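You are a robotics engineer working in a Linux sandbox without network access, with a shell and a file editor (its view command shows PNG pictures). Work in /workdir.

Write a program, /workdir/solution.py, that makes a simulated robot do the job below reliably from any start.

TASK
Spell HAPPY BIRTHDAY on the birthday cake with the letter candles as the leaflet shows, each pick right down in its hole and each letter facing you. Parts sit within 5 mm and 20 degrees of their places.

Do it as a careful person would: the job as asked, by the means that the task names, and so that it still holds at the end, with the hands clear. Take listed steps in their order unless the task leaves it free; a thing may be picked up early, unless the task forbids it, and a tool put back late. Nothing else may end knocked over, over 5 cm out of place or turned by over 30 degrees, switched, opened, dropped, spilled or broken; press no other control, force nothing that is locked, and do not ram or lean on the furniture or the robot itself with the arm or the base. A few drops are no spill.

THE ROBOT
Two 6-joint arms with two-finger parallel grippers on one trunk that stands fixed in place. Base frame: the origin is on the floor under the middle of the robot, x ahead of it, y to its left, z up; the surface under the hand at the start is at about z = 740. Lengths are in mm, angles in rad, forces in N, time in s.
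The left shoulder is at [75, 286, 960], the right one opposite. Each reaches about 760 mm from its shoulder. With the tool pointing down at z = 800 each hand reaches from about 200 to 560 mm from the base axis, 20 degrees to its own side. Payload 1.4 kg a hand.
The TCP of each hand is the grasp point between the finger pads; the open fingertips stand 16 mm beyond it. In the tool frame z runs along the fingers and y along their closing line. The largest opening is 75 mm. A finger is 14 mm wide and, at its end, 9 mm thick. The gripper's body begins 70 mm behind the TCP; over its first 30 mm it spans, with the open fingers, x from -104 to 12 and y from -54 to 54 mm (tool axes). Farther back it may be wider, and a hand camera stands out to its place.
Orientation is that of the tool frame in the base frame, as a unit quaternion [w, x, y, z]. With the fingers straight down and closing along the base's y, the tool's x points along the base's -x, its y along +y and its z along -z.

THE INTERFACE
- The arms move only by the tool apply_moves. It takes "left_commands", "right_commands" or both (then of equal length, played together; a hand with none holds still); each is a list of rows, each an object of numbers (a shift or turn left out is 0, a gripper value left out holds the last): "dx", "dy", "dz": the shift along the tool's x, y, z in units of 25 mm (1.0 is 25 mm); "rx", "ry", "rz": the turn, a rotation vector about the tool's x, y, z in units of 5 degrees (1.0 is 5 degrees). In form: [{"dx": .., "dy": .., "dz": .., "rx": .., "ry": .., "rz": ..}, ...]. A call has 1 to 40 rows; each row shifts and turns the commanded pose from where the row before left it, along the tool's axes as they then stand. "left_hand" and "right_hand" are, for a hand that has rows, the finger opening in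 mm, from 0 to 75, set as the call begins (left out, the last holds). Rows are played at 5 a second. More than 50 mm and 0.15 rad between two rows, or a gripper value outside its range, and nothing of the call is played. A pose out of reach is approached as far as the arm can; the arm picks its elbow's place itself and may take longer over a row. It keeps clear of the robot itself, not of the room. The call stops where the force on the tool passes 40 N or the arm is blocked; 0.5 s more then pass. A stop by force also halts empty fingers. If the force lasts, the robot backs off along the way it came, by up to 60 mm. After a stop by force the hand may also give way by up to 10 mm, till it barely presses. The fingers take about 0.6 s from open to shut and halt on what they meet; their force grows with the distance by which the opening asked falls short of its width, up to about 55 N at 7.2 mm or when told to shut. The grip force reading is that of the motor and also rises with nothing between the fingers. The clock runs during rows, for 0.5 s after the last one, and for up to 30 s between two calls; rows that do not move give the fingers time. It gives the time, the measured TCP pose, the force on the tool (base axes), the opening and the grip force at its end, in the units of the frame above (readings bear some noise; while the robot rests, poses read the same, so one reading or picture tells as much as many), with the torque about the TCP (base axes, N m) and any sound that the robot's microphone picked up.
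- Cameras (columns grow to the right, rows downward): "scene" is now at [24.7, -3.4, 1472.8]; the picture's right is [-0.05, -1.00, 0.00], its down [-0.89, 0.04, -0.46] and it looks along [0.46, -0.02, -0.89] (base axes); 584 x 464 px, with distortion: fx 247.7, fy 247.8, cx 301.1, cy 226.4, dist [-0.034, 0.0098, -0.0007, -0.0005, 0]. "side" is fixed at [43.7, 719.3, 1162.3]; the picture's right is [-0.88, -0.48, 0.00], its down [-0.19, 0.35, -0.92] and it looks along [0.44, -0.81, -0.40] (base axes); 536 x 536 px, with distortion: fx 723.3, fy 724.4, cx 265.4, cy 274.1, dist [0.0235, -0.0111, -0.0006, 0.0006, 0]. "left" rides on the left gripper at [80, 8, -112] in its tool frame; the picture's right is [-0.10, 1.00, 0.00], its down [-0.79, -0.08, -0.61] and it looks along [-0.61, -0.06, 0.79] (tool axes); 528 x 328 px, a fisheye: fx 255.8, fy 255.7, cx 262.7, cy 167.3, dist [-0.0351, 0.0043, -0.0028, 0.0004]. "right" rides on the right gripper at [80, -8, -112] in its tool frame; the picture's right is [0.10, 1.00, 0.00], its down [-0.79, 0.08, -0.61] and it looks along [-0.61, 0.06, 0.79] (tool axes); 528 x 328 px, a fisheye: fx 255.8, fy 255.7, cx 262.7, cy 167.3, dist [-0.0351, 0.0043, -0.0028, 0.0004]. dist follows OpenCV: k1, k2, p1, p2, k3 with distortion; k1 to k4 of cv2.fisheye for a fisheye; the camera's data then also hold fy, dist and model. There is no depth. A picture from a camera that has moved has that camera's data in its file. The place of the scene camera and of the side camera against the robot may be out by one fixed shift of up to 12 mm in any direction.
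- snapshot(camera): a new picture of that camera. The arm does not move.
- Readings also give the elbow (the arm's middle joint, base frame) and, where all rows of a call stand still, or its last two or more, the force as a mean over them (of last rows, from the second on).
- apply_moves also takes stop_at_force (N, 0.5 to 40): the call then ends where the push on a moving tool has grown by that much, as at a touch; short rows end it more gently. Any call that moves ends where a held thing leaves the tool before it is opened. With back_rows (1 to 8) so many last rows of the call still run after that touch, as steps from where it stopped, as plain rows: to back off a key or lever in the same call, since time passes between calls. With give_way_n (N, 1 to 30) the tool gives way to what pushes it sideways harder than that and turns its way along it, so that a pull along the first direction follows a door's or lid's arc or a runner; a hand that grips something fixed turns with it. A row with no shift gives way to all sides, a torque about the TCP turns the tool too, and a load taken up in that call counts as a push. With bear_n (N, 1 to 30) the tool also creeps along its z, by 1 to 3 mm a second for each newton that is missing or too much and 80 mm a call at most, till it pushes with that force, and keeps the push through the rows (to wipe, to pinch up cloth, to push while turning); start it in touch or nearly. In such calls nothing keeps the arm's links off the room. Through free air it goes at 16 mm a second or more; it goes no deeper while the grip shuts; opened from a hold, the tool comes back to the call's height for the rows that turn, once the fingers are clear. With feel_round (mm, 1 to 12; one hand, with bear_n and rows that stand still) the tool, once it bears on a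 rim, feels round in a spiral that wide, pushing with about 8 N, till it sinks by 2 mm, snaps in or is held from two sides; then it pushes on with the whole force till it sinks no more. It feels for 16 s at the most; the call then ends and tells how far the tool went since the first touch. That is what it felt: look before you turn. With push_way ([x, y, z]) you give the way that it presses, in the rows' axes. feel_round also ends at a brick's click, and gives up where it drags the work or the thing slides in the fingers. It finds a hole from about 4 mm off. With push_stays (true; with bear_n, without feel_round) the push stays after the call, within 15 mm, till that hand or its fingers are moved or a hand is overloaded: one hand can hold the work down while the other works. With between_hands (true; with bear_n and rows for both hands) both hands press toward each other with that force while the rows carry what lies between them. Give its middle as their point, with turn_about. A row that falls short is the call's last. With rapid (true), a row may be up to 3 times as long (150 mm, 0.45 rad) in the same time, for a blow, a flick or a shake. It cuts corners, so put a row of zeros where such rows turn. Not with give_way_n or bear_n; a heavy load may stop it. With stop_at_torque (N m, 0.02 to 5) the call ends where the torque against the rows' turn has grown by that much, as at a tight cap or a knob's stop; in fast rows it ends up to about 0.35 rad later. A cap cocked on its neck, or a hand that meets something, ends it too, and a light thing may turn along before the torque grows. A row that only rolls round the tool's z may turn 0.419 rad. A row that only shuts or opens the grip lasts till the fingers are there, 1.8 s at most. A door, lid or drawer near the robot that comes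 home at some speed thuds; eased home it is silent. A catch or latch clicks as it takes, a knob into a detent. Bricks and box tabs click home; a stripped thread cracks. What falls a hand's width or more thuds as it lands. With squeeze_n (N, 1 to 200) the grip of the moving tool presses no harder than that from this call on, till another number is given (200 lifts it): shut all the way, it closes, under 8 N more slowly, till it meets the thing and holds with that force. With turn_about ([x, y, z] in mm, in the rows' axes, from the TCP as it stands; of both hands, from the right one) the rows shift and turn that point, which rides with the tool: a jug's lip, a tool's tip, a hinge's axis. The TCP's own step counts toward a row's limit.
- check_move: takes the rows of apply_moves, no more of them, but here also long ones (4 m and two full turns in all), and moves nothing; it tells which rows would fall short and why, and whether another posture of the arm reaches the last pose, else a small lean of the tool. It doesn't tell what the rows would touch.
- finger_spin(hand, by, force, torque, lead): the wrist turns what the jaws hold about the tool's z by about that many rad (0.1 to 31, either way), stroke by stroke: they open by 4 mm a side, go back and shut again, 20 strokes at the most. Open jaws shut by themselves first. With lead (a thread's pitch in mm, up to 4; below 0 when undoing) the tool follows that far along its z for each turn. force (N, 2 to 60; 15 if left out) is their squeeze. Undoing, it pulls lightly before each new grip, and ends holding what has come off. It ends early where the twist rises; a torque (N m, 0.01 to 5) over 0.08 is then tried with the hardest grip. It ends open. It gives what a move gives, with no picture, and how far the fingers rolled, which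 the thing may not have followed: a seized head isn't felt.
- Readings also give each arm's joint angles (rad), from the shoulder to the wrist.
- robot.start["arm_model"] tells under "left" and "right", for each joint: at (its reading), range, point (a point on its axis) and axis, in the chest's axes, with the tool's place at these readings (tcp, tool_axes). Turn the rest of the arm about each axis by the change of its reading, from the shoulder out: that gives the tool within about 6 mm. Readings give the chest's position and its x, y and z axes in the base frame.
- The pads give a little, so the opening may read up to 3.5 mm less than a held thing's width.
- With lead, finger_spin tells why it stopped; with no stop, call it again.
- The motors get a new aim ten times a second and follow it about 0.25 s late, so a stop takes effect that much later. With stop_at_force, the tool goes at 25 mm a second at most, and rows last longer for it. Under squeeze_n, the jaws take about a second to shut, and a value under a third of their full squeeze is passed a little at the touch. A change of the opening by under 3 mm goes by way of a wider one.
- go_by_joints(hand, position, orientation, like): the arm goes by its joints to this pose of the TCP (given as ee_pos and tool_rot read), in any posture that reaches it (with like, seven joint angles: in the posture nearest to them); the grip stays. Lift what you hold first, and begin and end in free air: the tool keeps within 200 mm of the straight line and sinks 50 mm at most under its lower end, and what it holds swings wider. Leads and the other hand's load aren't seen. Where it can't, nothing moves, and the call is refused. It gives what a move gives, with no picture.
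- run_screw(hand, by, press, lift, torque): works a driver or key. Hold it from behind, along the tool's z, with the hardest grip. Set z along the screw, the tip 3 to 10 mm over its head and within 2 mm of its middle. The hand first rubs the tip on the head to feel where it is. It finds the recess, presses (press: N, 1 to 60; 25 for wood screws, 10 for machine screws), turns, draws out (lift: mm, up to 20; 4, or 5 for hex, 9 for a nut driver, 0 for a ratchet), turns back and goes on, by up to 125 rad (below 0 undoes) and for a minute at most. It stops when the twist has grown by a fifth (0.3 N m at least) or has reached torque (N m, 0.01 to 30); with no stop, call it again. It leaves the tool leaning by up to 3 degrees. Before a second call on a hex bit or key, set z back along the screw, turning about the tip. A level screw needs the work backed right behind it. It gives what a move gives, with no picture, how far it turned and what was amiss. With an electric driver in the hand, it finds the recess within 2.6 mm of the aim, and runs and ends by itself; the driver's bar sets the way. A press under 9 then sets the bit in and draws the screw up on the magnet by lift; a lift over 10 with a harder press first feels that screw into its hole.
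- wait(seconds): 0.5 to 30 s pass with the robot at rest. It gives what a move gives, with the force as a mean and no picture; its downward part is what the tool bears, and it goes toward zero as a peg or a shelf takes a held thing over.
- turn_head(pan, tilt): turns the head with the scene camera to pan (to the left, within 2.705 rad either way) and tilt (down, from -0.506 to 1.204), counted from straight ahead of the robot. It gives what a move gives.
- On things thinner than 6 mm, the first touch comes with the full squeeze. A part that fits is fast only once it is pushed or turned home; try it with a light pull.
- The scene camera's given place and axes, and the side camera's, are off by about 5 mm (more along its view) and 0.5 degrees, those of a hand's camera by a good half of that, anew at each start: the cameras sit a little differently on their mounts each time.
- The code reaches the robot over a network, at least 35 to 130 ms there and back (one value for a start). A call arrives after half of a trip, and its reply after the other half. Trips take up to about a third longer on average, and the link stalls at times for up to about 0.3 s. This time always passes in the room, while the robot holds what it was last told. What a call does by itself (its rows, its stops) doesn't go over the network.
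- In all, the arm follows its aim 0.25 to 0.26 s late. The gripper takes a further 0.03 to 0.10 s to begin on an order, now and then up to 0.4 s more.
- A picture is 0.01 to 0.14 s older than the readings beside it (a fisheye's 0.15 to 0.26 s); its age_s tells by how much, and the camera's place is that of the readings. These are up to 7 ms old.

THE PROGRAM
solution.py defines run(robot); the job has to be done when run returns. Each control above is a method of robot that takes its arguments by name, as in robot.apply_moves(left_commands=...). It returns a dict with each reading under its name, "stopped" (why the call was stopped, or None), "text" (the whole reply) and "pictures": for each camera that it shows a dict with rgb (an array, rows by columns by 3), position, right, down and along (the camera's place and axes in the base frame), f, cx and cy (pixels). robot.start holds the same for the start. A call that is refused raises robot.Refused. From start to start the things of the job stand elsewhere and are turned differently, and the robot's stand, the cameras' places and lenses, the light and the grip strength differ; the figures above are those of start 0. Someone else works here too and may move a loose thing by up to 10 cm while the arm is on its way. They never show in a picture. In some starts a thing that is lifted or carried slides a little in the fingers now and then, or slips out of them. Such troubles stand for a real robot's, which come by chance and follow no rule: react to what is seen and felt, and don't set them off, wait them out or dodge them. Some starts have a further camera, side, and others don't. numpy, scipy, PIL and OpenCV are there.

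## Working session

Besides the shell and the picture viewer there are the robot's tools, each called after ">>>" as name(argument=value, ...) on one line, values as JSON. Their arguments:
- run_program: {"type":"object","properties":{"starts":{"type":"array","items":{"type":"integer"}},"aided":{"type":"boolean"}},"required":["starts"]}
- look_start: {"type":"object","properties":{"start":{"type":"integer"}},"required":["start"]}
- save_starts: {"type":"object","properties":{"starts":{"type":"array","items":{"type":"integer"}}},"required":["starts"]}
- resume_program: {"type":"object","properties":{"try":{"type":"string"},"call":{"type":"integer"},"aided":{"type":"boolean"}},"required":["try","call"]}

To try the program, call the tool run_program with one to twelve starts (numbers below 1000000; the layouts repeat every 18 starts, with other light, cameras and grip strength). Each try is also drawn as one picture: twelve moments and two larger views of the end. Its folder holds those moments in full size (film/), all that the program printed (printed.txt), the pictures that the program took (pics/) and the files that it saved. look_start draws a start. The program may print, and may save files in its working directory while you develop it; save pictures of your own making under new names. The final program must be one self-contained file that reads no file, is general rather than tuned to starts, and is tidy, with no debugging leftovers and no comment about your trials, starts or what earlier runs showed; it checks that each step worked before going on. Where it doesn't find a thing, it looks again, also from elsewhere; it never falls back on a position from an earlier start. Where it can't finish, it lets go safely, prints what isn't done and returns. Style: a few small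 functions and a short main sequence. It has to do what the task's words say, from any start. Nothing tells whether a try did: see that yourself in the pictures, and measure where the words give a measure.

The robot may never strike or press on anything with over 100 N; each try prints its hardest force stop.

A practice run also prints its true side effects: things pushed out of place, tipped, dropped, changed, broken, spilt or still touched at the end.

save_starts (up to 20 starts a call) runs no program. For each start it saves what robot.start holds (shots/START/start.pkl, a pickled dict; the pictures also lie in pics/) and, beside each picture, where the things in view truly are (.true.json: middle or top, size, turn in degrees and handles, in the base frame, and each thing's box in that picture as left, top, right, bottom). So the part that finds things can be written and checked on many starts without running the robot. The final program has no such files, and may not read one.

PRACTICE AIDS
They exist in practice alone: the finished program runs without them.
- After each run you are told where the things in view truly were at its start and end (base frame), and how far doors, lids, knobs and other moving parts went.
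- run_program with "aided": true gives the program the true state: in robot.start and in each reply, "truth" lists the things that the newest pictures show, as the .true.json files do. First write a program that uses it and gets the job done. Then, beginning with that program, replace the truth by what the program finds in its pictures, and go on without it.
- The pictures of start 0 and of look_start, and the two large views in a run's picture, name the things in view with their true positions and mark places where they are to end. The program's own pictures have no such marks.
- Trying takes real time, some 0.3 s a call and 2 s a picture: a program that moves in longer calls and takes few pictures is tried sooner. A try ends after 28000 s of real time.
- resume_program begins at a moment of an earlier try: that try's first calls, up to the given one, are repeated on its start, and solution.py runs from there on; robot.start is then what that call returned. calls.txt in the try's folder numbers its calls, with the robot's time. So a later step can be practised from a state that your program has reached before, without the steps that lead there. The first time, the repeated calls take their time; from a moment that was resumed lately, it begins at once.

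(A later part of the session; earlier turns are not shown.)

```bash
cd /workdir && sed -n 420,830p solution.py
```

```text
def sight_cake(view, guess):
    """The camera's pose over the empty cake from a rough guess, or None if the rings don't settle it."""
    spread, fits = np.array([5, 5, 5, 30, 30, 30]), []
    for camera in (shifted(guess, [0, 0, z]) for z in (-40, -20, 0, 20)):
        rings = ring_pixels(view, camera)
        if len(rings) >= 8:
            fits += [fit_rings(view, shifted(camera, shift), rings, HOLES, spread, 10)
                     for shift in likely_shifts(view.on_level(rings, camera, 0))]
    camera, matched = max(fits, key=lambda fit: len(fit[1]), default=(None, []))
    if len(matched) < 8 or any(len(m) == len(matched) and np.linalg.norm(c - camera) > 12 for c, m in fits):
        return None
    camera, matched = fit_rings(view, camera, ring_pixels(view, camera), HOLES, spread, 3)
    return camera if min(np.sum(matched[:, 1] > 0), np.sum(matched[:, 1] < 0)) >= 2 else None


# ---------------------------------------------------------------- calibration on the cake's rings

FINGERTIPS = np.array([[5.0, -38.8, 16.0], [5.0, 38.8, 16.0]])


def rise(arm):
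    """Lift the hand clear: first slowly and straight up, then, at the end of its reach, a little inward too."""
    for lift, step in ((32, 8), (np.inf, 30)):
        tool = arm.tool(arm.aim)
        inward = (arm.pivots[0] - tool[:3, 3]) * [1, 1, 0]
        ways = [[0, 0, min(lift, CLEAR - tool[2, 3])] + pull * inward for pull in (0, 0.03, 0.06, 0.1)]
        ways = [way for way in ways if way[2] > 5 and arm.solve(shifted(tool, way)) is not None]
        if ways:
            steer(arm, ways[0], step=step, rest=0)


def park(*arms):
    """Take the hands up and out of the head camera's way."""
    goals = {arm: pose([230, 480 * arm.side, 980], attitude(0)) for arm in arms}
    for arm in arms:
        with suppress(Trouble):
            rise(arm)
        if np.linalg.norm(arm.read[:3, 3] - arm.told[:3, 3]) > 10:
            arm.relearn()
    if any(np.linalg.norm(arm.tool() - goal) > 10 for arm, goal in goals.items()):
        move(goals)


def find_cake(robot):
    """The cake's pose as the head camera sees it, if need be with the head turned."""
    pan, tilt = robot.start["head pan, tilt"]
    for aside in (0, 0.3, -0.3):
        if aside:
            robot.turn_head(pan=pan + aside, tilt=tilt)
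        view = snap(robot, "scene")
        cake = spot_cake(view)
        if cake is not None:
            return cake, view
    raise Trouble("the cake isn't to be seen")


def apart(first, last):
    """How far the cake's ends lie apart in two poses."""
    ends = [[130, 0, 0], [-130, 0, 0]]
    return np.linalg.norm(carry(first, ends) - carry(last, ends), axis=1).max()


def viewpoint(arm, point, rotation, distance):
    """The tool's pose from which the camera has the point in clear view, just short of the fingers."""
    sight = arm.eye()[:3, 3] + distance * np.array([-0.36, 0, 0.93])
    return pose(point - rotation @ sight, rotation)


def fingertips(arm, views):
    """The pixels of both open fingertips: what stays dark in every picture is finger."""
    light = np.max([view.rgb[..., 0] for view in views], 0).astype(np.float32)
    found = []
    for column, row in views[0].pixels(FINGERTIPS, arm.mount).astype(int):
        window = cv2.resize(light[row - 25:row + 25, column - 25:column + 25], None, fx=4, fy=4)
        labels, _ = ndimage.label(window < np.mean(np.percentile(window, [3, 60])))
        rows, columns = np.nonzero(labels == labels.flat[window[-1].argmin() + window[:-1].size])
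        top = np.array([columns[rows < rows.min() + 6].mean(), rows.min()])
        found.append((top - 1.5) / 4 + [column - 25, row - 25])
    return np.array(found)


def sightings(arm, cake):
    """Joint readings, pictures and the camera's true pose in the cake's frame, in varied postures."""
    found = []
    postures = [(-35, 30, 0, 215), (25, 10, 15, 260), (0, 5, -15, 200), (-60, 10, 15, 215), (-90, 25, 0, 190),
                (-100, 10, -12, 250), (-80, 35, 10, 215), (-45, 20, -15, 200), (-10, 25, 0, 260), (-70, 25, -10, 200),
                (10, 35, -10, 215), (-30, 10, 0, 200), (-50, 40, 10, 250)]
    for yaw, lean, roll, distance in postures:
        goal = viewpoint(arm, cake[:3, 3], attitude(arm.side * yaw, lean, arm.side * roll), distance)
        if len(found) < 7 and reach(arm, goal, opening=75):
            view = arm.look()
            camera = sight_cake(view, inv(cake) @ view.camera)
            if camera is not None:
                found.append((arm.followed, view, camera))
    park(arm)
    return found


def fit_errors(seen, cake):
    """Set the arms' errors so that all sightings agree on one pose of the cake. Gives it, and the sightings that do."""
    tips = {arm: fingertips(arm, [view for _, view, _ in found]) for arm, found in seen.items()}

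    def apply(values):
        for i, arm in enumerate(seen):
            arm.errors = values[4 + 12 * i:16 + 12 * i]
        return shifted(cake, values[:3]) @ flat(0, 0, values[3], 0)

    def misses(values):
        frame, gaps, others = apply(values), [], list(values / spread)
        for arm, found in seen.items():
            for joints, view, camera in found:
                model, true = arm.tool(joints) @ arm.eye(), frame @ camera
                gaps += [*(model[:3, 3] - true[:3, 3]), *np.degrees(rotvec(model @ inv(true))) / 0.2]
            others += list((view.pixels(FINGERTIPS, arm.eye()) - tips[arm]).ravel())
        return np.r_[others, gaps]

    spread = np.r_[15, 15, 1.5, 1.5, np.tile([0.04] * 6 + [0.4] * 3 + [4] * 3, len(seen))]
    fit = least_squares(misses, np.zeros(len(spread)), x_scale=spread, loss="soft_l1", f_scale=2)
    gaps = fit.fun[len(spread) + 4 * len(seen):]
    worst = iter(np.abs(gaps).reshape(-1, 6).max(1))
    return apply(fit.x), {arm: [sighting for sighting in found if next(worst) < 6] for arm, found in seen.items()}


def balance(arm, found):
    """Take the icing's colour for the hand camera's white."""
    icing = np.median([view.sample(view.log, grid(100, 12, 4), camera) for _, view, camera in found], (1, 2))
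    arm.white = np.exp(np.median(icing - icing[:, 1:2], 0))


def calibrate(robot, arms):
    """Find both arms' errors. Gives the head camera's error."""
    cake, _ = find_cake(robot)
    for _ in range(4):
        seen, before = {}, cake
        for arm in arms:
            seen[arm] = sightings(arm, before)
            cake, _ = find_cake(robot)
            if apart(cake, before) > 5 or len(seen[arm]) < 4:
                break
            balance(arm, seen[arm])
        else:
            _, seen = fit_errors(seen, cake)
            if min(map(len, seen.values())) >= 4:
                return fit_errors(seen, cake)[0] @ inv(cake)
    raise Trouble("the hand cameras don't make out the cake")


# ---------------------------------------------------------------- the rest of the table, from the head camera

BLOCK = np.array([105.0, 80.0])
BLOCK_SHADES = {1: (0.17, -0.06, 0.11), -1: (-0.5, 0.075, 0.03)}  # lightness, redness and blueness beyond the table's


def corners(half):
    return np.array([[-1, -1, 0], [1, -1, 0], [1, 1, 0], [-1, 1, 0]]) * [*half, 0]


def outside(frame, half, points):
    """How far points lie outside a rectangle, seen from above; below 0 inside."""
    over = np.abs(carry(inv(frame), points)[..., :2]) - half
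    return np.linalg.norm(np.maximum(over, 0), axis=-1) + np.minimum(over.max(-1), 0)


def spot_block(view, cake, side):
    """The pose of the candle block on one side of the cake, by its colour against the table's and its four edges."""
    shades = view.log @ np.float32([[1 / 3, 1, -1], [1 / 3, -1, 0], [1 / 3, 0, 1]])
    table = np.median(view.sample(shades, grid(100, 450, 10, TABLE) + cake[:3, 3] * [1, 1, 0], view.camera), (0, 1))
    wood = np.exp(-np.sum(((shades - table - BLOCK_SHADES[side]) / [0.35, 0.05, 0.14]) ** 2, 2))
    step, found = 3.2, []
    for degrees in range(-150, -29, 3):
        frame = flat(430, 340 * side, degrees, BLOCK_TOP)
        plan = carry(frame, grid(340, 340, step))
        seen = cv2.GaussianBlur(view.sample(view.log, plan, view.camera), (0, 0), 0.8)
        score = 25 * cv2.blur(view.sample(wood, plan, view.camera), np.int32(2 * BLOCK / step))
        for axis, half, length in ((1, BLOCK[0], BLOCK[1]), (0, BLOCK[1], BLOCK[0])):
            slope = ndimage.uniform_filter1d(np.gradient(seen, axis=axis), int(1.7 * length / step), axis=1 - axis)
            edge = np.log(np.minimum(np.linalg.norm(slope, axis=2), 0.2) + 0.005)
            score = score + np.roll(edge, round(half / step), axis) + np.roll(edge, -round(half / step), axis)
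        allowed = (outside(cake, BOARD, plan) > 70) & (side * (plan[..., 1] - cake[1, 3]) > 100)
        score[~allowed | (np.linalg.norm(plan - frame[:3, 3], axis=2) > 240)] = -np.inf
        at = np.unravel_index(score.argmax(), score.shape)
        found.append((score[at], flat(*plan[at][:2], degrees, BLOCK_TOP)))
    return max(found, key=lambda fit: fit[0])[1]


def free_depth(view, cake, blocks):
    """Between which x the table is free round the cake: from its front edge to the leaflet's foot."""
    plan = carry(flat(*cake[:2, 3], 0, TABLE), grid(350, 180, 3))
    blue = view.log[..., 2] - view.log[..., 0]
    white = np.median(view.sample(blue, carry(cake, grid(100, 15, 5)), view.camera))
    foreign = view.sample(blue, plan, view.camera) > white - 0.3
    eye = view.camera[:3, 3]
    for z in np.arange(TABLE, ICING + 30, 15):
        above = plan + (eye - plan) * (z - TABLE) / (eye[2] - TABLE)
        for frame, half in [(cake, BOARD)] + [(block, BLOCK) for block in blocks]:
            foreign &= outside(frame, half, above) > 6
    x = plan[ndimage.binary_opening(foreign, np.ones((4, 8))), 0]
    return x[x < cake[0, 3]].max(initial=plan[0, 0, 0]), x[x > cake[0, 3]].min(initial=plan[0, -1, 0])


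# ---------------------------------------------------------------- turning the cake between both hands

FACING, HANDY = -90.0, np.array([390.0, 0.0, ICING])
DRAG, GYRATION = 10.0, 85.0  # the cake's friction on the table (N) and its lever (mm)
CONTACTS = [([120, y, 0], [1, 0, 0]) for y in (0, -40, 40)] + [([x, 70, 0], [0, 1, 0]) for x in (0, -35, 35, -70, 70)]
HAND = [[x, y, -70] for x in (-104, 12) for y in (-54, 54)] + [[100, -30, -112], [100, 30, -112], [0, 0, 16]]
SLOTS = {side: [[x, 20, 39] for x in (-52, 0, 52)] + [[x, -50, 39] for x in front]
         for side, front in ((1, (-52, 0, 52)), (-1, (-78, -26, 26, 78)))}  # the letters' tops over each block


class Room:
    """The cake and what stands round it."""

    def __init__(self, robot, arms, fix):
        self.robot, self.arms, self.fix = robot, arms, fix
        self.towed = dict.fromkeys(arms, 0.0)
        self.look()

    def look(self):
        """Find everything anew with the head camera."""
        park(*self.arms)
        cake, view = find_cake(self.robot)
        self.cake, view.camera = self.fix @ cake, self.fix @ view.camera
        self.blocks = {arm: spot_block(view, self.cake, arm.side) for arm in self.arms}
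        self.front, self.back = free_depth(view, self.cake, self.blocks.values())
        self.stock = {arm: set(WORDS) for arm in self.arms}  # the letters that may stand on each arm's block

    def glance(self):
        """A picture from the head, with the camera's true pose."""
        view = snap(self.robot, "scene")
        view.camera = self.fix @ view.camera
        return view

    def gap(self, points):
        """How far points lie from the blocks and the leaflet's foot."""
        gaps = [outside(block, BLOCK, points) for block in self.blocks.values()]
        return np.min(gaps + [self.back - points[..., 0]], 0)

    def cake_gap(self, cake):
        ends = corners(BOARD)
        return self.gap(carry(cake, np.linspace(ends, np.roll(ends, 1, 0), 16))).min()

    def admits(self, tool):
        """Whether a hand that reaches down beside the cake clears the candles and the leaning leaflet."""
        points = carry(tool, HAND)
        letters = np.concatenate([carry(inv(tool) @ block, SLOTS[arm.side]) for arm, block in self.blocks.items()])
        return (np.max(points[:, 0] - (points[:, 2] - TABLE) / 1.9) < self.back - 8
                and np.linalg.norm(letters[letters[:, 2] < 30, :2], axis=1).min(initial=np.inf) > 46
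                and min(outside(block, BLOCK, points[-1]) for block in self.blocks.values()) > -5)

    def spot(self, cake):
        """Where the cake should come to stand: handy for both arms, and with room for the turn that it still needs."""
        places = grid(110, 150, 10) + HANDY
        swing = np.linspace(0, wrap(heading(cake) - FACING), 7)
        ends = corners(BOARD)
        outline = np.concatenate([np.linspace(ends, np.roll(ends, 1, 0), 8) @ turn("z", FACING + s).T for s in swing])
        gaps = self.gap(places[:, :, None] + outline.reshape(-1, 3)).min(2)
        cost = (10 * np.maximum(22 - gaps, 0) + 5 * np.maximum(self.front + 110 - places[..., 0], 0)
                + np.linalg.norm((places - HANDY) * [1, 0.7, 0], axis=2))
        return flat(*places[np.unravel_index(cost.argmin(), cost.shape)][:2], FACING)


def pushes(cake, contact, shift, spin):
    """The forces with which two fingertips, at the contact and opposite, drag the cake so. None if they'd slip."""
    lever, normal = np.array(contact) @ cake[:3, :3].T
    radial, size = lever / np.linalg.norm(lever), np.hypot(np.linalg.norm(shift), GYRATION * spin)
    drag = DRAG / 2 * shift / size
    couple = DRAG / 2 * GYRATION ** 2 * spin / size * np.cross([0, 0, 1], lever) / (lever @ lever)
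    for squeeze in range(3, 11):
        forces = {sign: drag + sign * (couple - squeeze * radial) for sign in (1, -1)}
        if all(-sign * force @ normal > 0.82 * np.linalg.norm(force) for sign, force in forces.items()):
            return forces
    return None


def hand_route(arm, room, stages, contact, forces):
    """Joint commands that bring a hand down at the contact, push along with the cake and lift off; or None."""
    point, normal = np.array(contact, float)
    middle = stages[len(stages) // 2]
    toward = (carry(middle, point) - arm.pivots[0]) @ middle[:3, :3]
    way = np.sign(np.cross(normal, toward)[2])
    yaw = np.degrees(np.arctan2(normal[1], normal[0])) + 90 * way
    loose = np.zeros(3)
    keys = ([(stages[0], 30, 75, loose), (stages[0], 30, -22, loose), (stages[0], 13, -22, loose)]
            + [(stage, 13, -22, force) for stage, force in zip(stages, forces)]
            + [(stages[-1], 13, -22, loose), (stages[-1], 30, -22, loose), (stages[-1], 30, 65, loose)])
    for lean, roll in ((10, 15), (25, 15), (0, 15), (25, 0), (40, 5), (10, -10), (-15, 15), (35, -10)):
        route = []
        for stage, gap, height, force in keys:
            tips = stage @ pose(point + gap * normal + [0, 0, height], attitude(yaw, lean, roll * way))
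            tool = tips @ pose([0, 0, -16])
            joints = arm.solve(tool, 0.05) if room.admits(tool) else None
            if joints is None:
                break
            route.append(arm.pressing(joints, force))
        else:
            if passes({arm: route}):
                return route
    return None


def plan_stroke(room, goal):
    """The routes of both hands for the stroke that brings the cake nearest to the goal."""
    cake = room.cake
    way, angle = goal[:3, 3] - cake[:3, 3], wrap(heading(goal) - heading(cake))
    turns = [t for t in (angle, *range(-100, 101, 20)) if abs(t) <= 100 and abs(wrap(angle - t)) <= abs(angle)]
    options = [(share, t) for share in (1, 0.5, 0) for t in turns if share * np.linalg.norm(way) + 2 * abs(t) > 12]
    options.sort(key=lambda o: (1 - o[0]) * np.linalg.norm(way) + 2 * abs(wrap(angle - o[1])))
    for least in (min(10, room.cake_gap(cake) - 3), -12):
        for share, degrees in options:
            stages = [shifted(cake, s * share * way) @ flat(0, 0, s * degrees, 0) for s in np.linspace(0, 1, 7)]
            if min(map(room.cake_gap, stages)) < least:
                continue
            holds = [(contact, [pushes(stage, contact, share * way, np.radians(degrees)) for stage in stages])
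                     for contact in CONTACTS]
            holds = [(contact, forces) for contact, forces in holds if all(forces)]
            for contact, forces in sorted(holds, key=lambda hold: -abs((stages[3][:3, :3] @ hold[0][0])[1])):
                left, routes = np.sign((stages[3][:3, :3] @ contact[0])[1]), {}
                for arm in room.arms:
                    sign = left * arm.side
                    routes[arm] = hand_route(arm, room, stages, sign * np.array(contact), [f[sign] for f in forces])
                    if routes[arm] is None:
                        break
                else:
                    if passes(routes):
                        return routes
    return None


def follow(routes, first, last, step):
    """Lead both hands through a part of their routes, by about step mm a row."""
    filled = {arm: [] for arm in routes}
    for i in range(first, last + 1):
        count = max(strides(arm, route[i - 1:i + 1], step) for arm, route in routes.items())
        for arm, route in routes.items():
            filled[arm] += list(np.linspace(route[i - 1], route[i], int(1.1 * count) + 2)[1:])
    play(filled)


def slide_cake(room, routes):
    """Make one stroke, unless the cake has moved by the time that the hands are beside it."""
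    last = len(routes[room.arms[0]]) - 1
    move({arm: arm.tool(route[0]) for arm, route in routes.items()}, opening=0, squeeze_n=10)
    check_cake(room.glance(), room.cake)
    follow(routes, 1, 1, 15)
    check_cake(room.glance(), room.cake)
    follow(routes, 2, last - 1, 8)
    follow(routes, last, last, 20)


def face_cake(room):
    """Bring the cake round to face the robot, within reach of both hands."""
    for strokes_left in range(9, -1, -1):
        goal = room.spot(room.cake)
        off, askew = np.linalg.norm(goal[:2, 3] - room.cake[:2, 3]), abs(wrap(heading(room.cake) - FACING))
        routes = plan_stroke(room, goal) if strokes_left and (off > 30 or askew > 5) else None
        if routes is None:
            break
        with suppress(Trouble):
            slide_cake(room, routes)
        room.look()
    if askew > 12:
        raise Trouble("the cake can't be turned to face the front")


# ---------------------------------------------------------------- candles in a picture
# A candle's frame: x along its writing, y toward its back, z up from the point of its pick.

MIDDLE = np.array([0.0, 0.0, 45.7])
IN_BLOCK, IN_CAKE = 20.0, 22.0  # how deep a pick stands in a hole
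BOWL = [(-1, 0), (-1, 1), (0.25, 1), (0.8, 0.92), (1, 0.74), (0.8, 0.56), (0.25, 0.48), (-1, 0.48)]
STROKES = {
    "H": [[(-1, 0), (-1, 1)], [(1, 0), (1, 1)], [(-1, 0.5), (1, 0.5)]],
    "A": [[(-1, 0), (0, 1), (1, 0)], [(-0.6, 0.33), (0.6, 0.33)]],
    "P": [BOWL],
    "Y": [[(-1, 1), (0, 0.5), (1, 1)], [(0, 0.5), (0, 0)]],
    "B": [[(-1, 0), (-1, 1), (0.2, 1), (0.7, 0.92), (0.85, 0.76), (0.7, 0.6), (0.2, 0.52), (-1, 0.52)],
          [(0.2, 0.52), (0.8, 0.44), (1, 0.26), (0.8, 0.08), (0.3, 0), (-1, 0)]],
    "I": [[(0, 0), (0, 1)], [(-0.6, 0), (0.6, 0)], [(-0.6, 1), (0.6, 1)]],
    "R": [BOWL, [(0, 0.48), (1, 0)]],
    "T": [[(-1, 1), (1, 1)], [(0, 0), (0, 1)]],
    "D": [[(-1, 0), (-1, 1), (-0.1, 1), (0.65, 0.86), (1, 0.5), (0.65, 0.14), (-0.1, 0), (-1, 0)]]}
HUES = {"H": (0.61, 0.20), "A": (0.505, 0.405), "P": (0.20, 0.28), "Y": (0.25, 0.50), "B": (0.58, 0.30),
        "I": (0.34, 0.20), "R": (0.19, 0.415), "T": (0.48, 0.20), "D": (0.49, 0.307)}  # shares of red and green
ON_CAKE = [(0.333, 0.333), (0.42, 0.28)]
WOODS = [(0.39, 0.335), (0.44, 0.342), (0.425, 0.32), (0.47, 0.355)]


def solids(letter):
    """The letter as convex pieces, each given by its corner points."""
    angles = np.arange(8) * np.pi / 4
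    cap = np.array([[2.0 * np.cos(a), y, 2.0 * np.sin(a)] for a in angles for y in (-3.3, 3.3)])
    return np.array([np.concatenate([cap + MIDDLE + [7.6 * u, 0, 21.4 * (v - 0.5)] for u, v in ends])
                     for line in STROKES[letter] for ends in zip(line, line[1:])])


def tints(view):
    """For each letter, how well each pixel has its colour, from 0 to 1."""
    rgb = (view.rgb.astype(np.float32) + 3) / view.white
    hue, gaps = rgb[..., :2] / rgb.sum(2, keepdims=True) - 1 / 3, {}
    for name, shares in [*HUES.items(), *enumerate(view.backdrops)]:
        own = np.float32(shares) - 1 / 3
        deeper = np.maximum(hue @ own / (own @ own), 1)[..., None] if name in HUES and name != "D" else 1
        gaps[name] = np.linalg.norm(hue - deeper * own, axis=2)
    found = {}
    for letter in HUES:
        rival = np.min([gap for name, gap in gaps.items() if name != letter], 0)
        found[letter] = np.clip(0.5 + 1.2 * (rival - gaps[letter]) / (rival + gaps[letter]), 0, 1)
    found["D"] = np.minimum(found["D"] + found["B"], 1)  # in shade, brown can't be told from orange
```

```bash
cd /workdir && sed -n 830,1240p solution.py
```

```text
    found["D"] = np.minimum(found["D"] + found["B"], 1)  # in shade, brown can't be told from orange
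    return found


class Patch:
    """A small square of a picture round one letter, as a camera aimed straight at it would see it."""
    HALF, STEP = 26.0, 0.8

    def __init__(self, view, letter, point):
        ray = point - view.camera[:3, 3]
        self.distance, self.solids = np.linalg.norm(ray), solids(letter)
        facing = Rotation.align_vectors([ray, view.camera[:3, 0]], [[0, 0, 1], [1, 0, 0]], [np.inf, 1])[0]
        self.camera = pose(view.camera[:3, 3], facing.as_matrix())
        points = carry(self.camera, grid(self.HALF, self.HALF, self.STEP, self.distance))
        others = np.max([tint for name, tint in view.tints.items() if name not in (letter, "B", "D")], 0)
        self.seen = cv2.GaussianBlur(view.sample(view.tints[letter], points, view.camera), (0, 0), 0.8)
        self.weight = view.sample(1 - cv2.dilate(others, np.ones((3, 3))), points, view.camera)

    def drawn(self, candle):
        points = carry(inv(self.camera) @ candle, self.solids)
        fine = 3 * (points[..., :2] * self.distance / points[..., 2:] + self.HALF) / self.STEP + 1
        image = np.zeros(np.multiply(self.seen.shape, 3), np.uint8)
        for piece in np.int32(fine * 16):
            cv2.fillConvexPoly(image, cv2.convexHull(piece), 255, shift=4)
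        small = cv2.resize(image, self.seen.shape, interpolation=cv2.INTER_AREA)
        return cv2.GaussianBlur(small.astype(np.float32) / 255, (0, 0), 1.1)

    def overlap(self, candle):
        drawn = self.drawn(candle)
        both, either = np.minimum(drawn, self.seen), np.maximum(drawn, self.seen)
        return np.sum(self.weight * both) / (np.sum(self.weight * either) + 20)


def fit_candle(views, letter, guess, spread, rounds=6):
    """The candle's pose that best explains the pictures, and how well it does in the worst of them (0 to 1)."""
    centred = guess @ pose(MIDDLE)
    patches = [Patch(view, letter, centred[:3, 3]) for view in views]

    def placed(change):
        return nudged(centred, change) @ pose(-MIDDLE)

    def misses(change):
        images = [0.7 * patch.weight * (patch.drawn(placed(change)) - patch.seen) for patch in patches]
        return np.r_[np.ravel(images), change / spread]

    change, steps = np.zeros(6), np.diag([3, 3, 3, 0.7, 0.7, 0.7])
    for _ in range(rounds):
        slopes = np.transpose([(misses(change + step) - misses(change - step)) / (2 * step.sum()) for step in steps])
        step = np.linalg.lstsq(slopes, -misses(change), rcond=None)[0]
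        change = min((change + size * step for size in (0, 0.5, 1, 2, 4)), key=lambda c: np.sum(misses(c) ** 2))
    return placed(change), min(patch.overlap(placed(change)) for patch in patches)


def blobs(view, letter, frame, half):
    """Where the letter's colour gathers on a level rectangle, the strongest place first."""
    step = 1.5
    plan = view.sample(view.tints[letter], carry(frame, grid(*half, step)), view.camera)
    spots = peaks(ndimage.gaussian_filter(plan, 9 / step, mode="constant"), 0.15, 15) * step - half
    return carry(frame, np.c_[spots, np.zeros(len(spots))])


def standing(view, letter, block):
    """The pose of a candle that stands on a block, perhaps spun in its hole; or None."""
    best, found = 0.3, None
    for spot, spin in product(blobs(view, letter, shifted(block, MIDDLE - [0, 0, IN_BLOCK]), BLOCK)[:3], (0, 55, -55)):
        if best < 0.6 or not spin:
            guess = flat(*spot[:2], heading(block) + spin, BLOCK_TOP - IN_BLOCK)
            candle, overlap = fit_candle([view], letter, guess, [2, 2, 10, 10, 10, 2])
            score = overlap - 0.001 * abs(wrap(heading(candle) - heading(block)))
            if score > best:
                best, found = score, candle
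    return found


# ---------------------------------------------------------------- taking a candle

WORDS = "HAPPYBIRTHDAY"
GRIP = 51.0  # how far above the pick's point the fingers hold a letter
ASIDE = {1: 0.0, -1: 3.0}  # how far to its right, so that the slanting fingertips clear the letter before it
TOW = 45.0  # how far a block may be drawn from its place
SQUARE = 12.0  # by how many degrees a letter may seem turned and be left alone
OUTLOOKS = [(-30, 25), (-10, 25), (-50, 20), (-30, 10), (10, 15), (-60, 10), (-10, 40), (-70, 25), (-10, 10), (-30, 5)]


def survey(room, arm, point, yaw, skip=0):
    """A hand's picture of a place from its front; with skip, from elsewhere."""
    park(*(other for other in room.arms if other is not arm))
    for aside, lean in np.roll(OUTLOOKS, -skip, 0):
        if reach(arm, viewpoint(arm, point, attitude(yaw + 90 + arm.side * aside, lean), 235), opening=75):
            return arm.look()
    raise Trouble(f"the {arm.hand} hand can't get a look")


def take_stock(room, arm, attempt):
    """The candles that stand on an arm's block, by letter, and the picture that shows them."""
    block = room.blocks[arm]
    front = survey(room, arm, carry(block, [0, -15, 20]), heading(block), 2 * attempt)
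    candles = {letter: standing(front, letter, block) for letter in room.stock[arm]}
    room.stock[arm] = {letter for letter, candle in candles.items() if candle is not None}
    return {letter: candles[letter] for letter in room.stock[arm]}, front


def approach(arm, candle, mouth, attempt):
    """Bring the open hand over a candle, in the easiest grip that also serves at the hole's mouth.
    Gives the tool's pose at the grip, in the candle's frame, and the skew that the candle loses as the grip shuts."""
    options = []
    for skew, lean in product((0, 15, -15, 30, -30, 45, -45), (20, 28, 12, 4)):
        hold = pose([ASIDE[arm.side], 0, GRIP], attitude(90 - 90 * arm.side, lean))
        grip = flat(0, 0, skew, 0) @ hold
        stops = ([shifted(candle, way) @ grip for way in ([0, 0, 55], [-7, 0, -4], [0, 0, 80])]
                 + [shifted(mouth, [0, 0, z]) @ hold for z in (55, -40)])
        route = [arm.solve(stop, 0.08) for stop in stops]
        if all(joints is not None for joints in route):
            stretch = max(0, *(1 - joints[2] for joints in route))
            cost = abs(skew) / 15 + abs(lean - (20, 8, 28)[attempt % 3]) / 8 + 12 * stretch
            options.append((cost, skew, grip, stops))
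    for _, skew, grip, stops in sorted(options, key=lambda option: option[0]):
        if reach(arm, *stops, opening=26 + abs(skew) / 4):
            return grip, skew
    raise Trouble(f"the {arm.hand} hand can't reach the candle")


def squared(held):
    """A candle's pose in the tool's frame, once the fingers have squared it up between them."""
    back = np.array([0, np.sign(held[1, 1]), 0])
    up = held[:3, 2] * [1, 0, 1] / np.linalg.norm(held[[0, 2], 2])
    return pose(carry(held, MIDDLE) * [1, 0, 1], np.transpose([np.cross(back, up), back, up])) @ pose(-MIDDLE)


def refit(views, letter, candle, spread):
    """The upright pose of a candle that should stand near a known one."""
    candle, overlap = fit_candle(views, letter, candle, spread)
    if overlap < 0.17:
        raise Trouble(f"the {letter} isn't where it should be")
    return flat(*carry(candle, MIDDLE)[:2], heading(candle), candle[2, 3])


def grasp(arm, letter, candle, front, mouth, attempt):
    """Grip a standing candle."""
    grip, skew = approach(arm, candle, mouth, attempt)
    above = arm.look()
    candle = refit([front, above], letter, candle, [1, 1, 3, 6, 6, 6])
    move({arm: candle @ grip}, straight=True, step=12)
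    settle(arm, candle @ grip, 1.5)
    candle = refit([above, arm.look()], letter, candle, [1, 1, 2, 2, 2, 2])
    settle(arm, candle @ grip, 2)
    arm.held = squared(inv(arm.tool()) @ candle @ flat(0, 0, skew, 0))
    for squeeze in (7, 20):
        fingers(arm, 0, squeeze_n=squeeze)
    arm.origin = arm.tool() @ arm.held @ pose([0, 0, IN_BLOCK])
    if not 4 < arm.width < 11:
        let_go(arm)
        raise Trouble(f"the fingers haven't shut on the {letter}")


def let_go(arm):
    """Ease off, open the fingers and lift the hand."""
    with suppress(Trouble):
        move({arm: arm.tool()}, rest=2)
    arm.held = None
    fingers(arm, min(arm.width + 13, 75))
    rise(arm)


def fetch(room, hole, attempt):
    """Draw the letter for a hole out of its block. Gives the arm that holds it."""
    letter = WORDS[hole]
    for arm in room.arms:
        if letter in room.stock[arm]:
            candles, front = take_stock(room, arm, attempt)
            if letter in candles:
                grasp(arm, letter, candles[letter], front, room.cake @ pose(HOLES[hole]), attempt)
                room.stock[arm].remove(letter)
                rise(arm)
                return arm
    raise Trouble(f"no {letter} is to be seen")


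def tow_block(room, arm, attempt):
    """Draw a block a little way by its middlemost candle, if the hand wouldn't get at all of them."""
    block = room.blocks[arm]
    nearest_x = carry(block, [[-60, -50, 0], [60, -50, 0]])[:, 0].min()
    farthest = np.linalg.norm((carry(block, [[-52, 20, 0], [52, 20, 0]]) - arm.pivots[0])[:, :2], axis=1).max()
    need = 265 - nearest_x if nearest_x < 238 else 500 - farthest if farthest > 520 else 0
    way = np.clip(room.towed[arm] + need, -TOW, TOW) - room.towed[arm]
    if abs(way) < 15:
        return
    candles, front = take_stock(room, arm, attempt)
    offsets = {letter: (candle - block)[:2, 3] for letter, candle in candles.items()}
    if offsets:
        letter = min(offsets, key=lambda name: abs(offsets[name][1]) - 0.5 * np.sign(way) * offsets[name][0])
        grasp(arm, letter, candles[letter], front, shifted(candles[letter], [way, 0, 40]), attempt)
        goal, room.towed[arm] = shifted(arm.tool(), [way, 0, 0]), room.towed[arm] + way
        with suppress(Trouble):
            for _ in range(8):
                error = (goal - arm.tool())[:3, 3]
                if error[0] * np.sign(way) < 3 or np.linalg.norm((arm.tool(arm.aim) - arm.tool())[:3, 3]) > 45:
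                    break
                steer(arm, np.clip(0.8 * error, -20, 20), step=4)
        let_go(arm)
        room.look()


# ---------------------------------------------------------------- putting it in

def pick_ends(arm, view):
    """The pixels of the held pick's point and of where it goes out of sight behind the letter's foot."""
    step = 0.25
    y, z = np.meshgrid(np.arange(-12, 12.1, step), np.arange(-45, 50, step))
    plane = carry(arm.held, np.stack([0 * y, y, z], -1))
    seen = view.sample(np.clip(view.log[..., 1] - view.log[..., 2], -0.1, 0.7), plane, arm.eye())
    y, z = np.meshgrid(np.arange(-3.5, 3.6, step), np.arange(-7, 11, step))
    pick = cv2.GaussianBlur(np.float32(np.abs(y) < 1.3 * np.clip(z / 5, -1, 1)), (0, 0), 0.6 / step)
    spots = peaks(cv2.matchTemplate(seen, pick, cv2.TM_CCOEFF_NORMED), 0.8, 9)
    if not len(spots):
        raise Trouble("the pick's point isn't to be seen")
    column, row = np.rint(spots[0] + np.array([3.5, 7]) / step).astype(int)
    shaft = seen[row + 24:, column - 14:column + 15]
    ridge = shaft[:, 11:18].mean(1) - shaft[:, [0, -1]].mean(1)
    return view.pixels(plane[[row, row + 24 + np.argmax(ridge < ridge[0] / 2)], column], arm.eye())


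def find_tip(arm, view):
    """Fit the held candle's pose to a picture of its pick, allowing for a slide or a tilt in the fingers."""
    ends, eye = pick_ends(arm, view), arm.eye()
    foot = [10 * np.sign((inv(arm.held) @ eye)[0, 3]), 0, 30]

    def moved(change):
        return arm.held @ pose(MIDDLE + change[:3], turn("y", change[3])) @ pose(-MIDDLE)

    def misses(change):
        gaps = view.pixels(carry(moved(change), [[0, 0, 0], foot]), eye) - ends
        return np.r_[gaps[0] / 0.3, gaps[1, 1] / 0.7, change[:2] / [2, 3], np.arcsinh(change[2:] / [1.5, 3])]

    change = least_squares(misses, np.zeros(4)).x
    arm.held = moved(change)


def feel_tip(arm, camera):
    """Move the held candle's point along the line of sight to the icing, given the camera's pose over it."""
    ray = carry(inv(arm.eye()), arm.held[:3, 3])
    share = np.clip(-camera[2, 3] / (camera[2, :3] @ ray), 0.94, 1.06)
    arm.held = pose(carry(arm.eye(), share * ray), arm.held[:3, :3])


def by_rings(view, cake, holes):
    """The cake's pose, refined by the rings of these holes."""
    guess = inv(cake) @ view.camera
    camera, _ = fit_rings(view, guess, ring_pixels(view, guess), holes, np.array([0.3, 0.3, 0.7, 3, 3, 3]), 9)
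    return view.camera @ inv(camera)


def lower(arm, mouth):
    """Lower the pick by short steps that keep it over the hole, and push till it stops. Tells whether it went in."""
    def tip():
        return (arm.tool() @ arm.held - mouth)[:3, 3]

    move({arm: shifted(mouth, [0, 0, 16]) @ inv(arm.held)}, straight=True, step=10)
    for _ in range(10):
        if tip()[2] < 3.5 or (arm.tool() - arm.tool(arm.aim))[2, 3] > 20:
            break
        steer(arm, np.r_[-0.7 * tip()[:2], -3.5])
    for pull, drop in ((0.4, 18), (0, 10), (0, 10), (0, 10)):
        height = tip()[2]
        steer(arm, np.r_[-pull * tip()[:2], -drop], step=4)
        if height - tip()[2] < 0.35 * drop:
            break
    return tip()[2] < -13


def put_back(*arms):
    """Return any held candle to its block."""
    for arm in filter(Arm.holds, arms):
        with suppress(Trouble):
            rise(arm)
            move({arm: shifted(arm.origin, [0, 0, 60]) @ inv(arm.held)})
            for aside in (0, 2, -2, 4, -4):
                if lower(arm, arm.origin @ pose([aside, 0, 0])):
                    break
        let_go(arm)


def askew(view, cake, hole):
    """By how many degrees the right letter stands turned in its hole; infinite if the picture doesn't show it there."""
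    view.backdrops, place = ON_CAKE[:1], cake @ pose(HOLES[hole] - [0, 0, IN_CAKE])
    guesses = [place @ flat(0, 0, spin, 0) for spin in (0, 45, -45)]
    fits = [fit_candle([view], WORDS[hole], guess, [3, 3, 15, 2, 2, 1.5]) for guess in guesses]
    fits = [(overlap, abs(heading(inv(cake) @ candle))) for candle, overlap in fits]
    overlap, degrees = max(fits, key=lambda fit: fit[0] - 0.001 * fit[1])
    return degrees if overlap > 0.22 else np.inf


def insert(arm, cake, hole):
    """Get the held pick right down into its hole. Gives the cake's pose as last seen.
    The hand's camera looks along the row, so it takes aim from between the rows."""
    (x, y, _), free = HOLES[hole], HOLES[hole:]
    for _ in range(3):
        move({arm: cake @ pose([x, y - 20 * np.sign(y), 14]) @ inv(arm.held)}, straight=True, step=15)
        view = arm.look()
        find_tip(arm, view)
        cake = by_rings(view, cake, free)
        if lower(arm, cake @ pose(HOLES[hole])):
            return cake
        view = arm.look()
        feel_tip(arm, inv(by_rings(view, cake, free)) @ view.camera)
        rise(arm)
    put_back(arm)
    raise Trouble("the pick doesn't find its hole")


def put(room, arm, hole):
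    """Carry the held candle over the cake, set it in its hole and see that it stands there."""
    move({arm: room.cake @ pose([np.clip(HOLES[hole, 0], -55, 55), 0, 52]) @ inv(arm.held)})
    view = arm.look()
    check_cake(view, room.cake)
    cake = insert(arm, by_rings(view, room.cake, HOLES[hole:]), hole)
    let_go(arm)
    room.cake = flat(*cake[:2, 3], heading(cake))
    if askew(arm.look(), cake, hole) == np.inf:
        raise Trouble(f"the {WORDS[hole]} doesn't stand in its hole")


# ---------------------------------------------------------------- the job

def arrange(room, attempt):
    """Bring the blocks and the cake to where the hands can work on them."""
    for arm in room.arms:
        tow_block(room, arm, attempt)
    face_cake(room)


def proofread(room, holes):
    """By how many degrees the letters in these holes stand turned; infinite for those that neither hand sees."""
    turns = []
    for arm in room.arms:
        view = survey(room, arm, carry(room.cake, [0, 0, 20]), heading(room.cake), -2)
        _, _, room.cake = match_cake(view, room.cake, 12, 1, np.arange(-4, 4.1, 0.5))
        turns.append([askew(view, room.cake, hole) for hole in holes])
    return {hole: np.mean(both) if max(both) < np.inf else min(both) for hole, *both in zip(holes, *turns)}


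def straighten(room, hole):
    """Pinch a letter where it stands, which turns it in its hole to face the front."""
    for arm, lean in product(sorted(room.arms, key=lambda arm: arm.side * HOLES[hole, 0]), (12, 24)):
        park(*(other for other in room.arms if other is not arm))
        grip = room.cake @ pose(HOLES[hole] + [0, 0, GRIP - IN_CAKE], attitude(90 - 90 * arm.side, lean))
        if reach(arm, shifted(grip, [0, 0, 55]), grip, opening=34):
            move({arm: grip}, straight=True, step=12)
            settle(arm, grip, 1.5)
            for opening, squeeze in ((0, 7), (0, 15), (34, 15)):
                fingers(arm, opening, squeeze_n=squeeze)
            return rise(arm)


def finish(room):
    """Check the whole cake, and straighten letters that stand askew. Gives the holes that still aren't right."""
    for rounds_left in (2, 1, 0):
        room.look()
        turns = proofread(room, range(len(WORDS)))
        crooked = [hole for hole, degrees in turns.items() if SQUARE < degrees < np.inf]
        if not (crooked and rounds_left):
            return [hole for hole, degrees in turns.items() if degrees > 20]
        for hole in crooked:
            straighten(room, hole)


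def set_candle(room, hole):
    """Get one letter into its hole. After a trouble, look anew and try again; at length, with a fresh grip."""
    for attempt in range(6):
        try:
            if attempt == 3:
                put_back(*room.arms)
            if attempt:
                room.look()
            arm = next((arm for arm in room.arms if arm.holds()), None)
            if arm is None:
                if attempt and proofread(room, [hole])[hole] < np.inf:
                    return
                if attempt or not hole:
                    arrange(room, attempt)
                arm = fetch(room, hole, attempt)
            return put(room, arm, hole)
        except (Trouble, room.robot.Refused) as trouble:
            reason = trouble
    raise Trouble(reason)


def run(robot):
    arms = [Arm(robot, hand) for hand in ("left", "right")]
    missing = list(range(len(WORDS)))
    try:
        park(*arms)
        room = Room(robot, arms, calibrate(robot, arms))
        for hole in range(len(WORDS)):
            set_candle(room, hole)
            missing.remove(hole)
        missing = finish(room)
    except (Trouble, robot.Refused) as trouble:
        print(f"Stopped: {trouble}.")
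    with suppress(Trouble, robot.Refused):
        put_back(*arms)
        park(*arms)
    if missing:
        print("Not done:", ", ".join(f"{WORDS[hole]} in hole {hole + 1}" for hole in missing))
    else:
        print("The cake reads HAPPY BIRTHDAY.")
```

```bash
cd /workdir && cp solution.py final_v5.py && rm -rf src_v5 && cp -r src src_v5 && python -m pyflakes solution.py 2>&1 | head; cat final.py
```

```text
python3.13: No module named pyflakes
from off import *
import numpy as np
g=loadall(); globals().update({k:v for k,v in g.items() if k[0]!='_'})
for run in sorted(os.path.basename(d) for d in glob.glob('runs/'+sys.argv[1]+'*')):
    st,S,L=getlog(run); e=S[-1]
    if not e['truth']: continue
    ck=[t for t in e['truth'] if 'birthday' in t['name']]
    if not ck: continue
    tc=flat(*ck[0]['centre'][:2],ck[0]['yaw']); out=[]
    for h,l in enumerate(WORDS):
        ts=[t for t in e['truth'] if COLOUR[l]+' letter' in t['name'] and np.linalg.norm(carry(inv(tc),t['centre'])[:2]-HOLES[h][:2])<5]
        out.append(f"{l}{wrap(ts[0]['yaw']-ck[0]['yaw']):+.0f}"+('' if ts[0]['centre'][2]==807 else f"z{ts[0]['centre'][2]}") if ts else l+'??')
    print(run,ck[0]['yaw'],*out)
```

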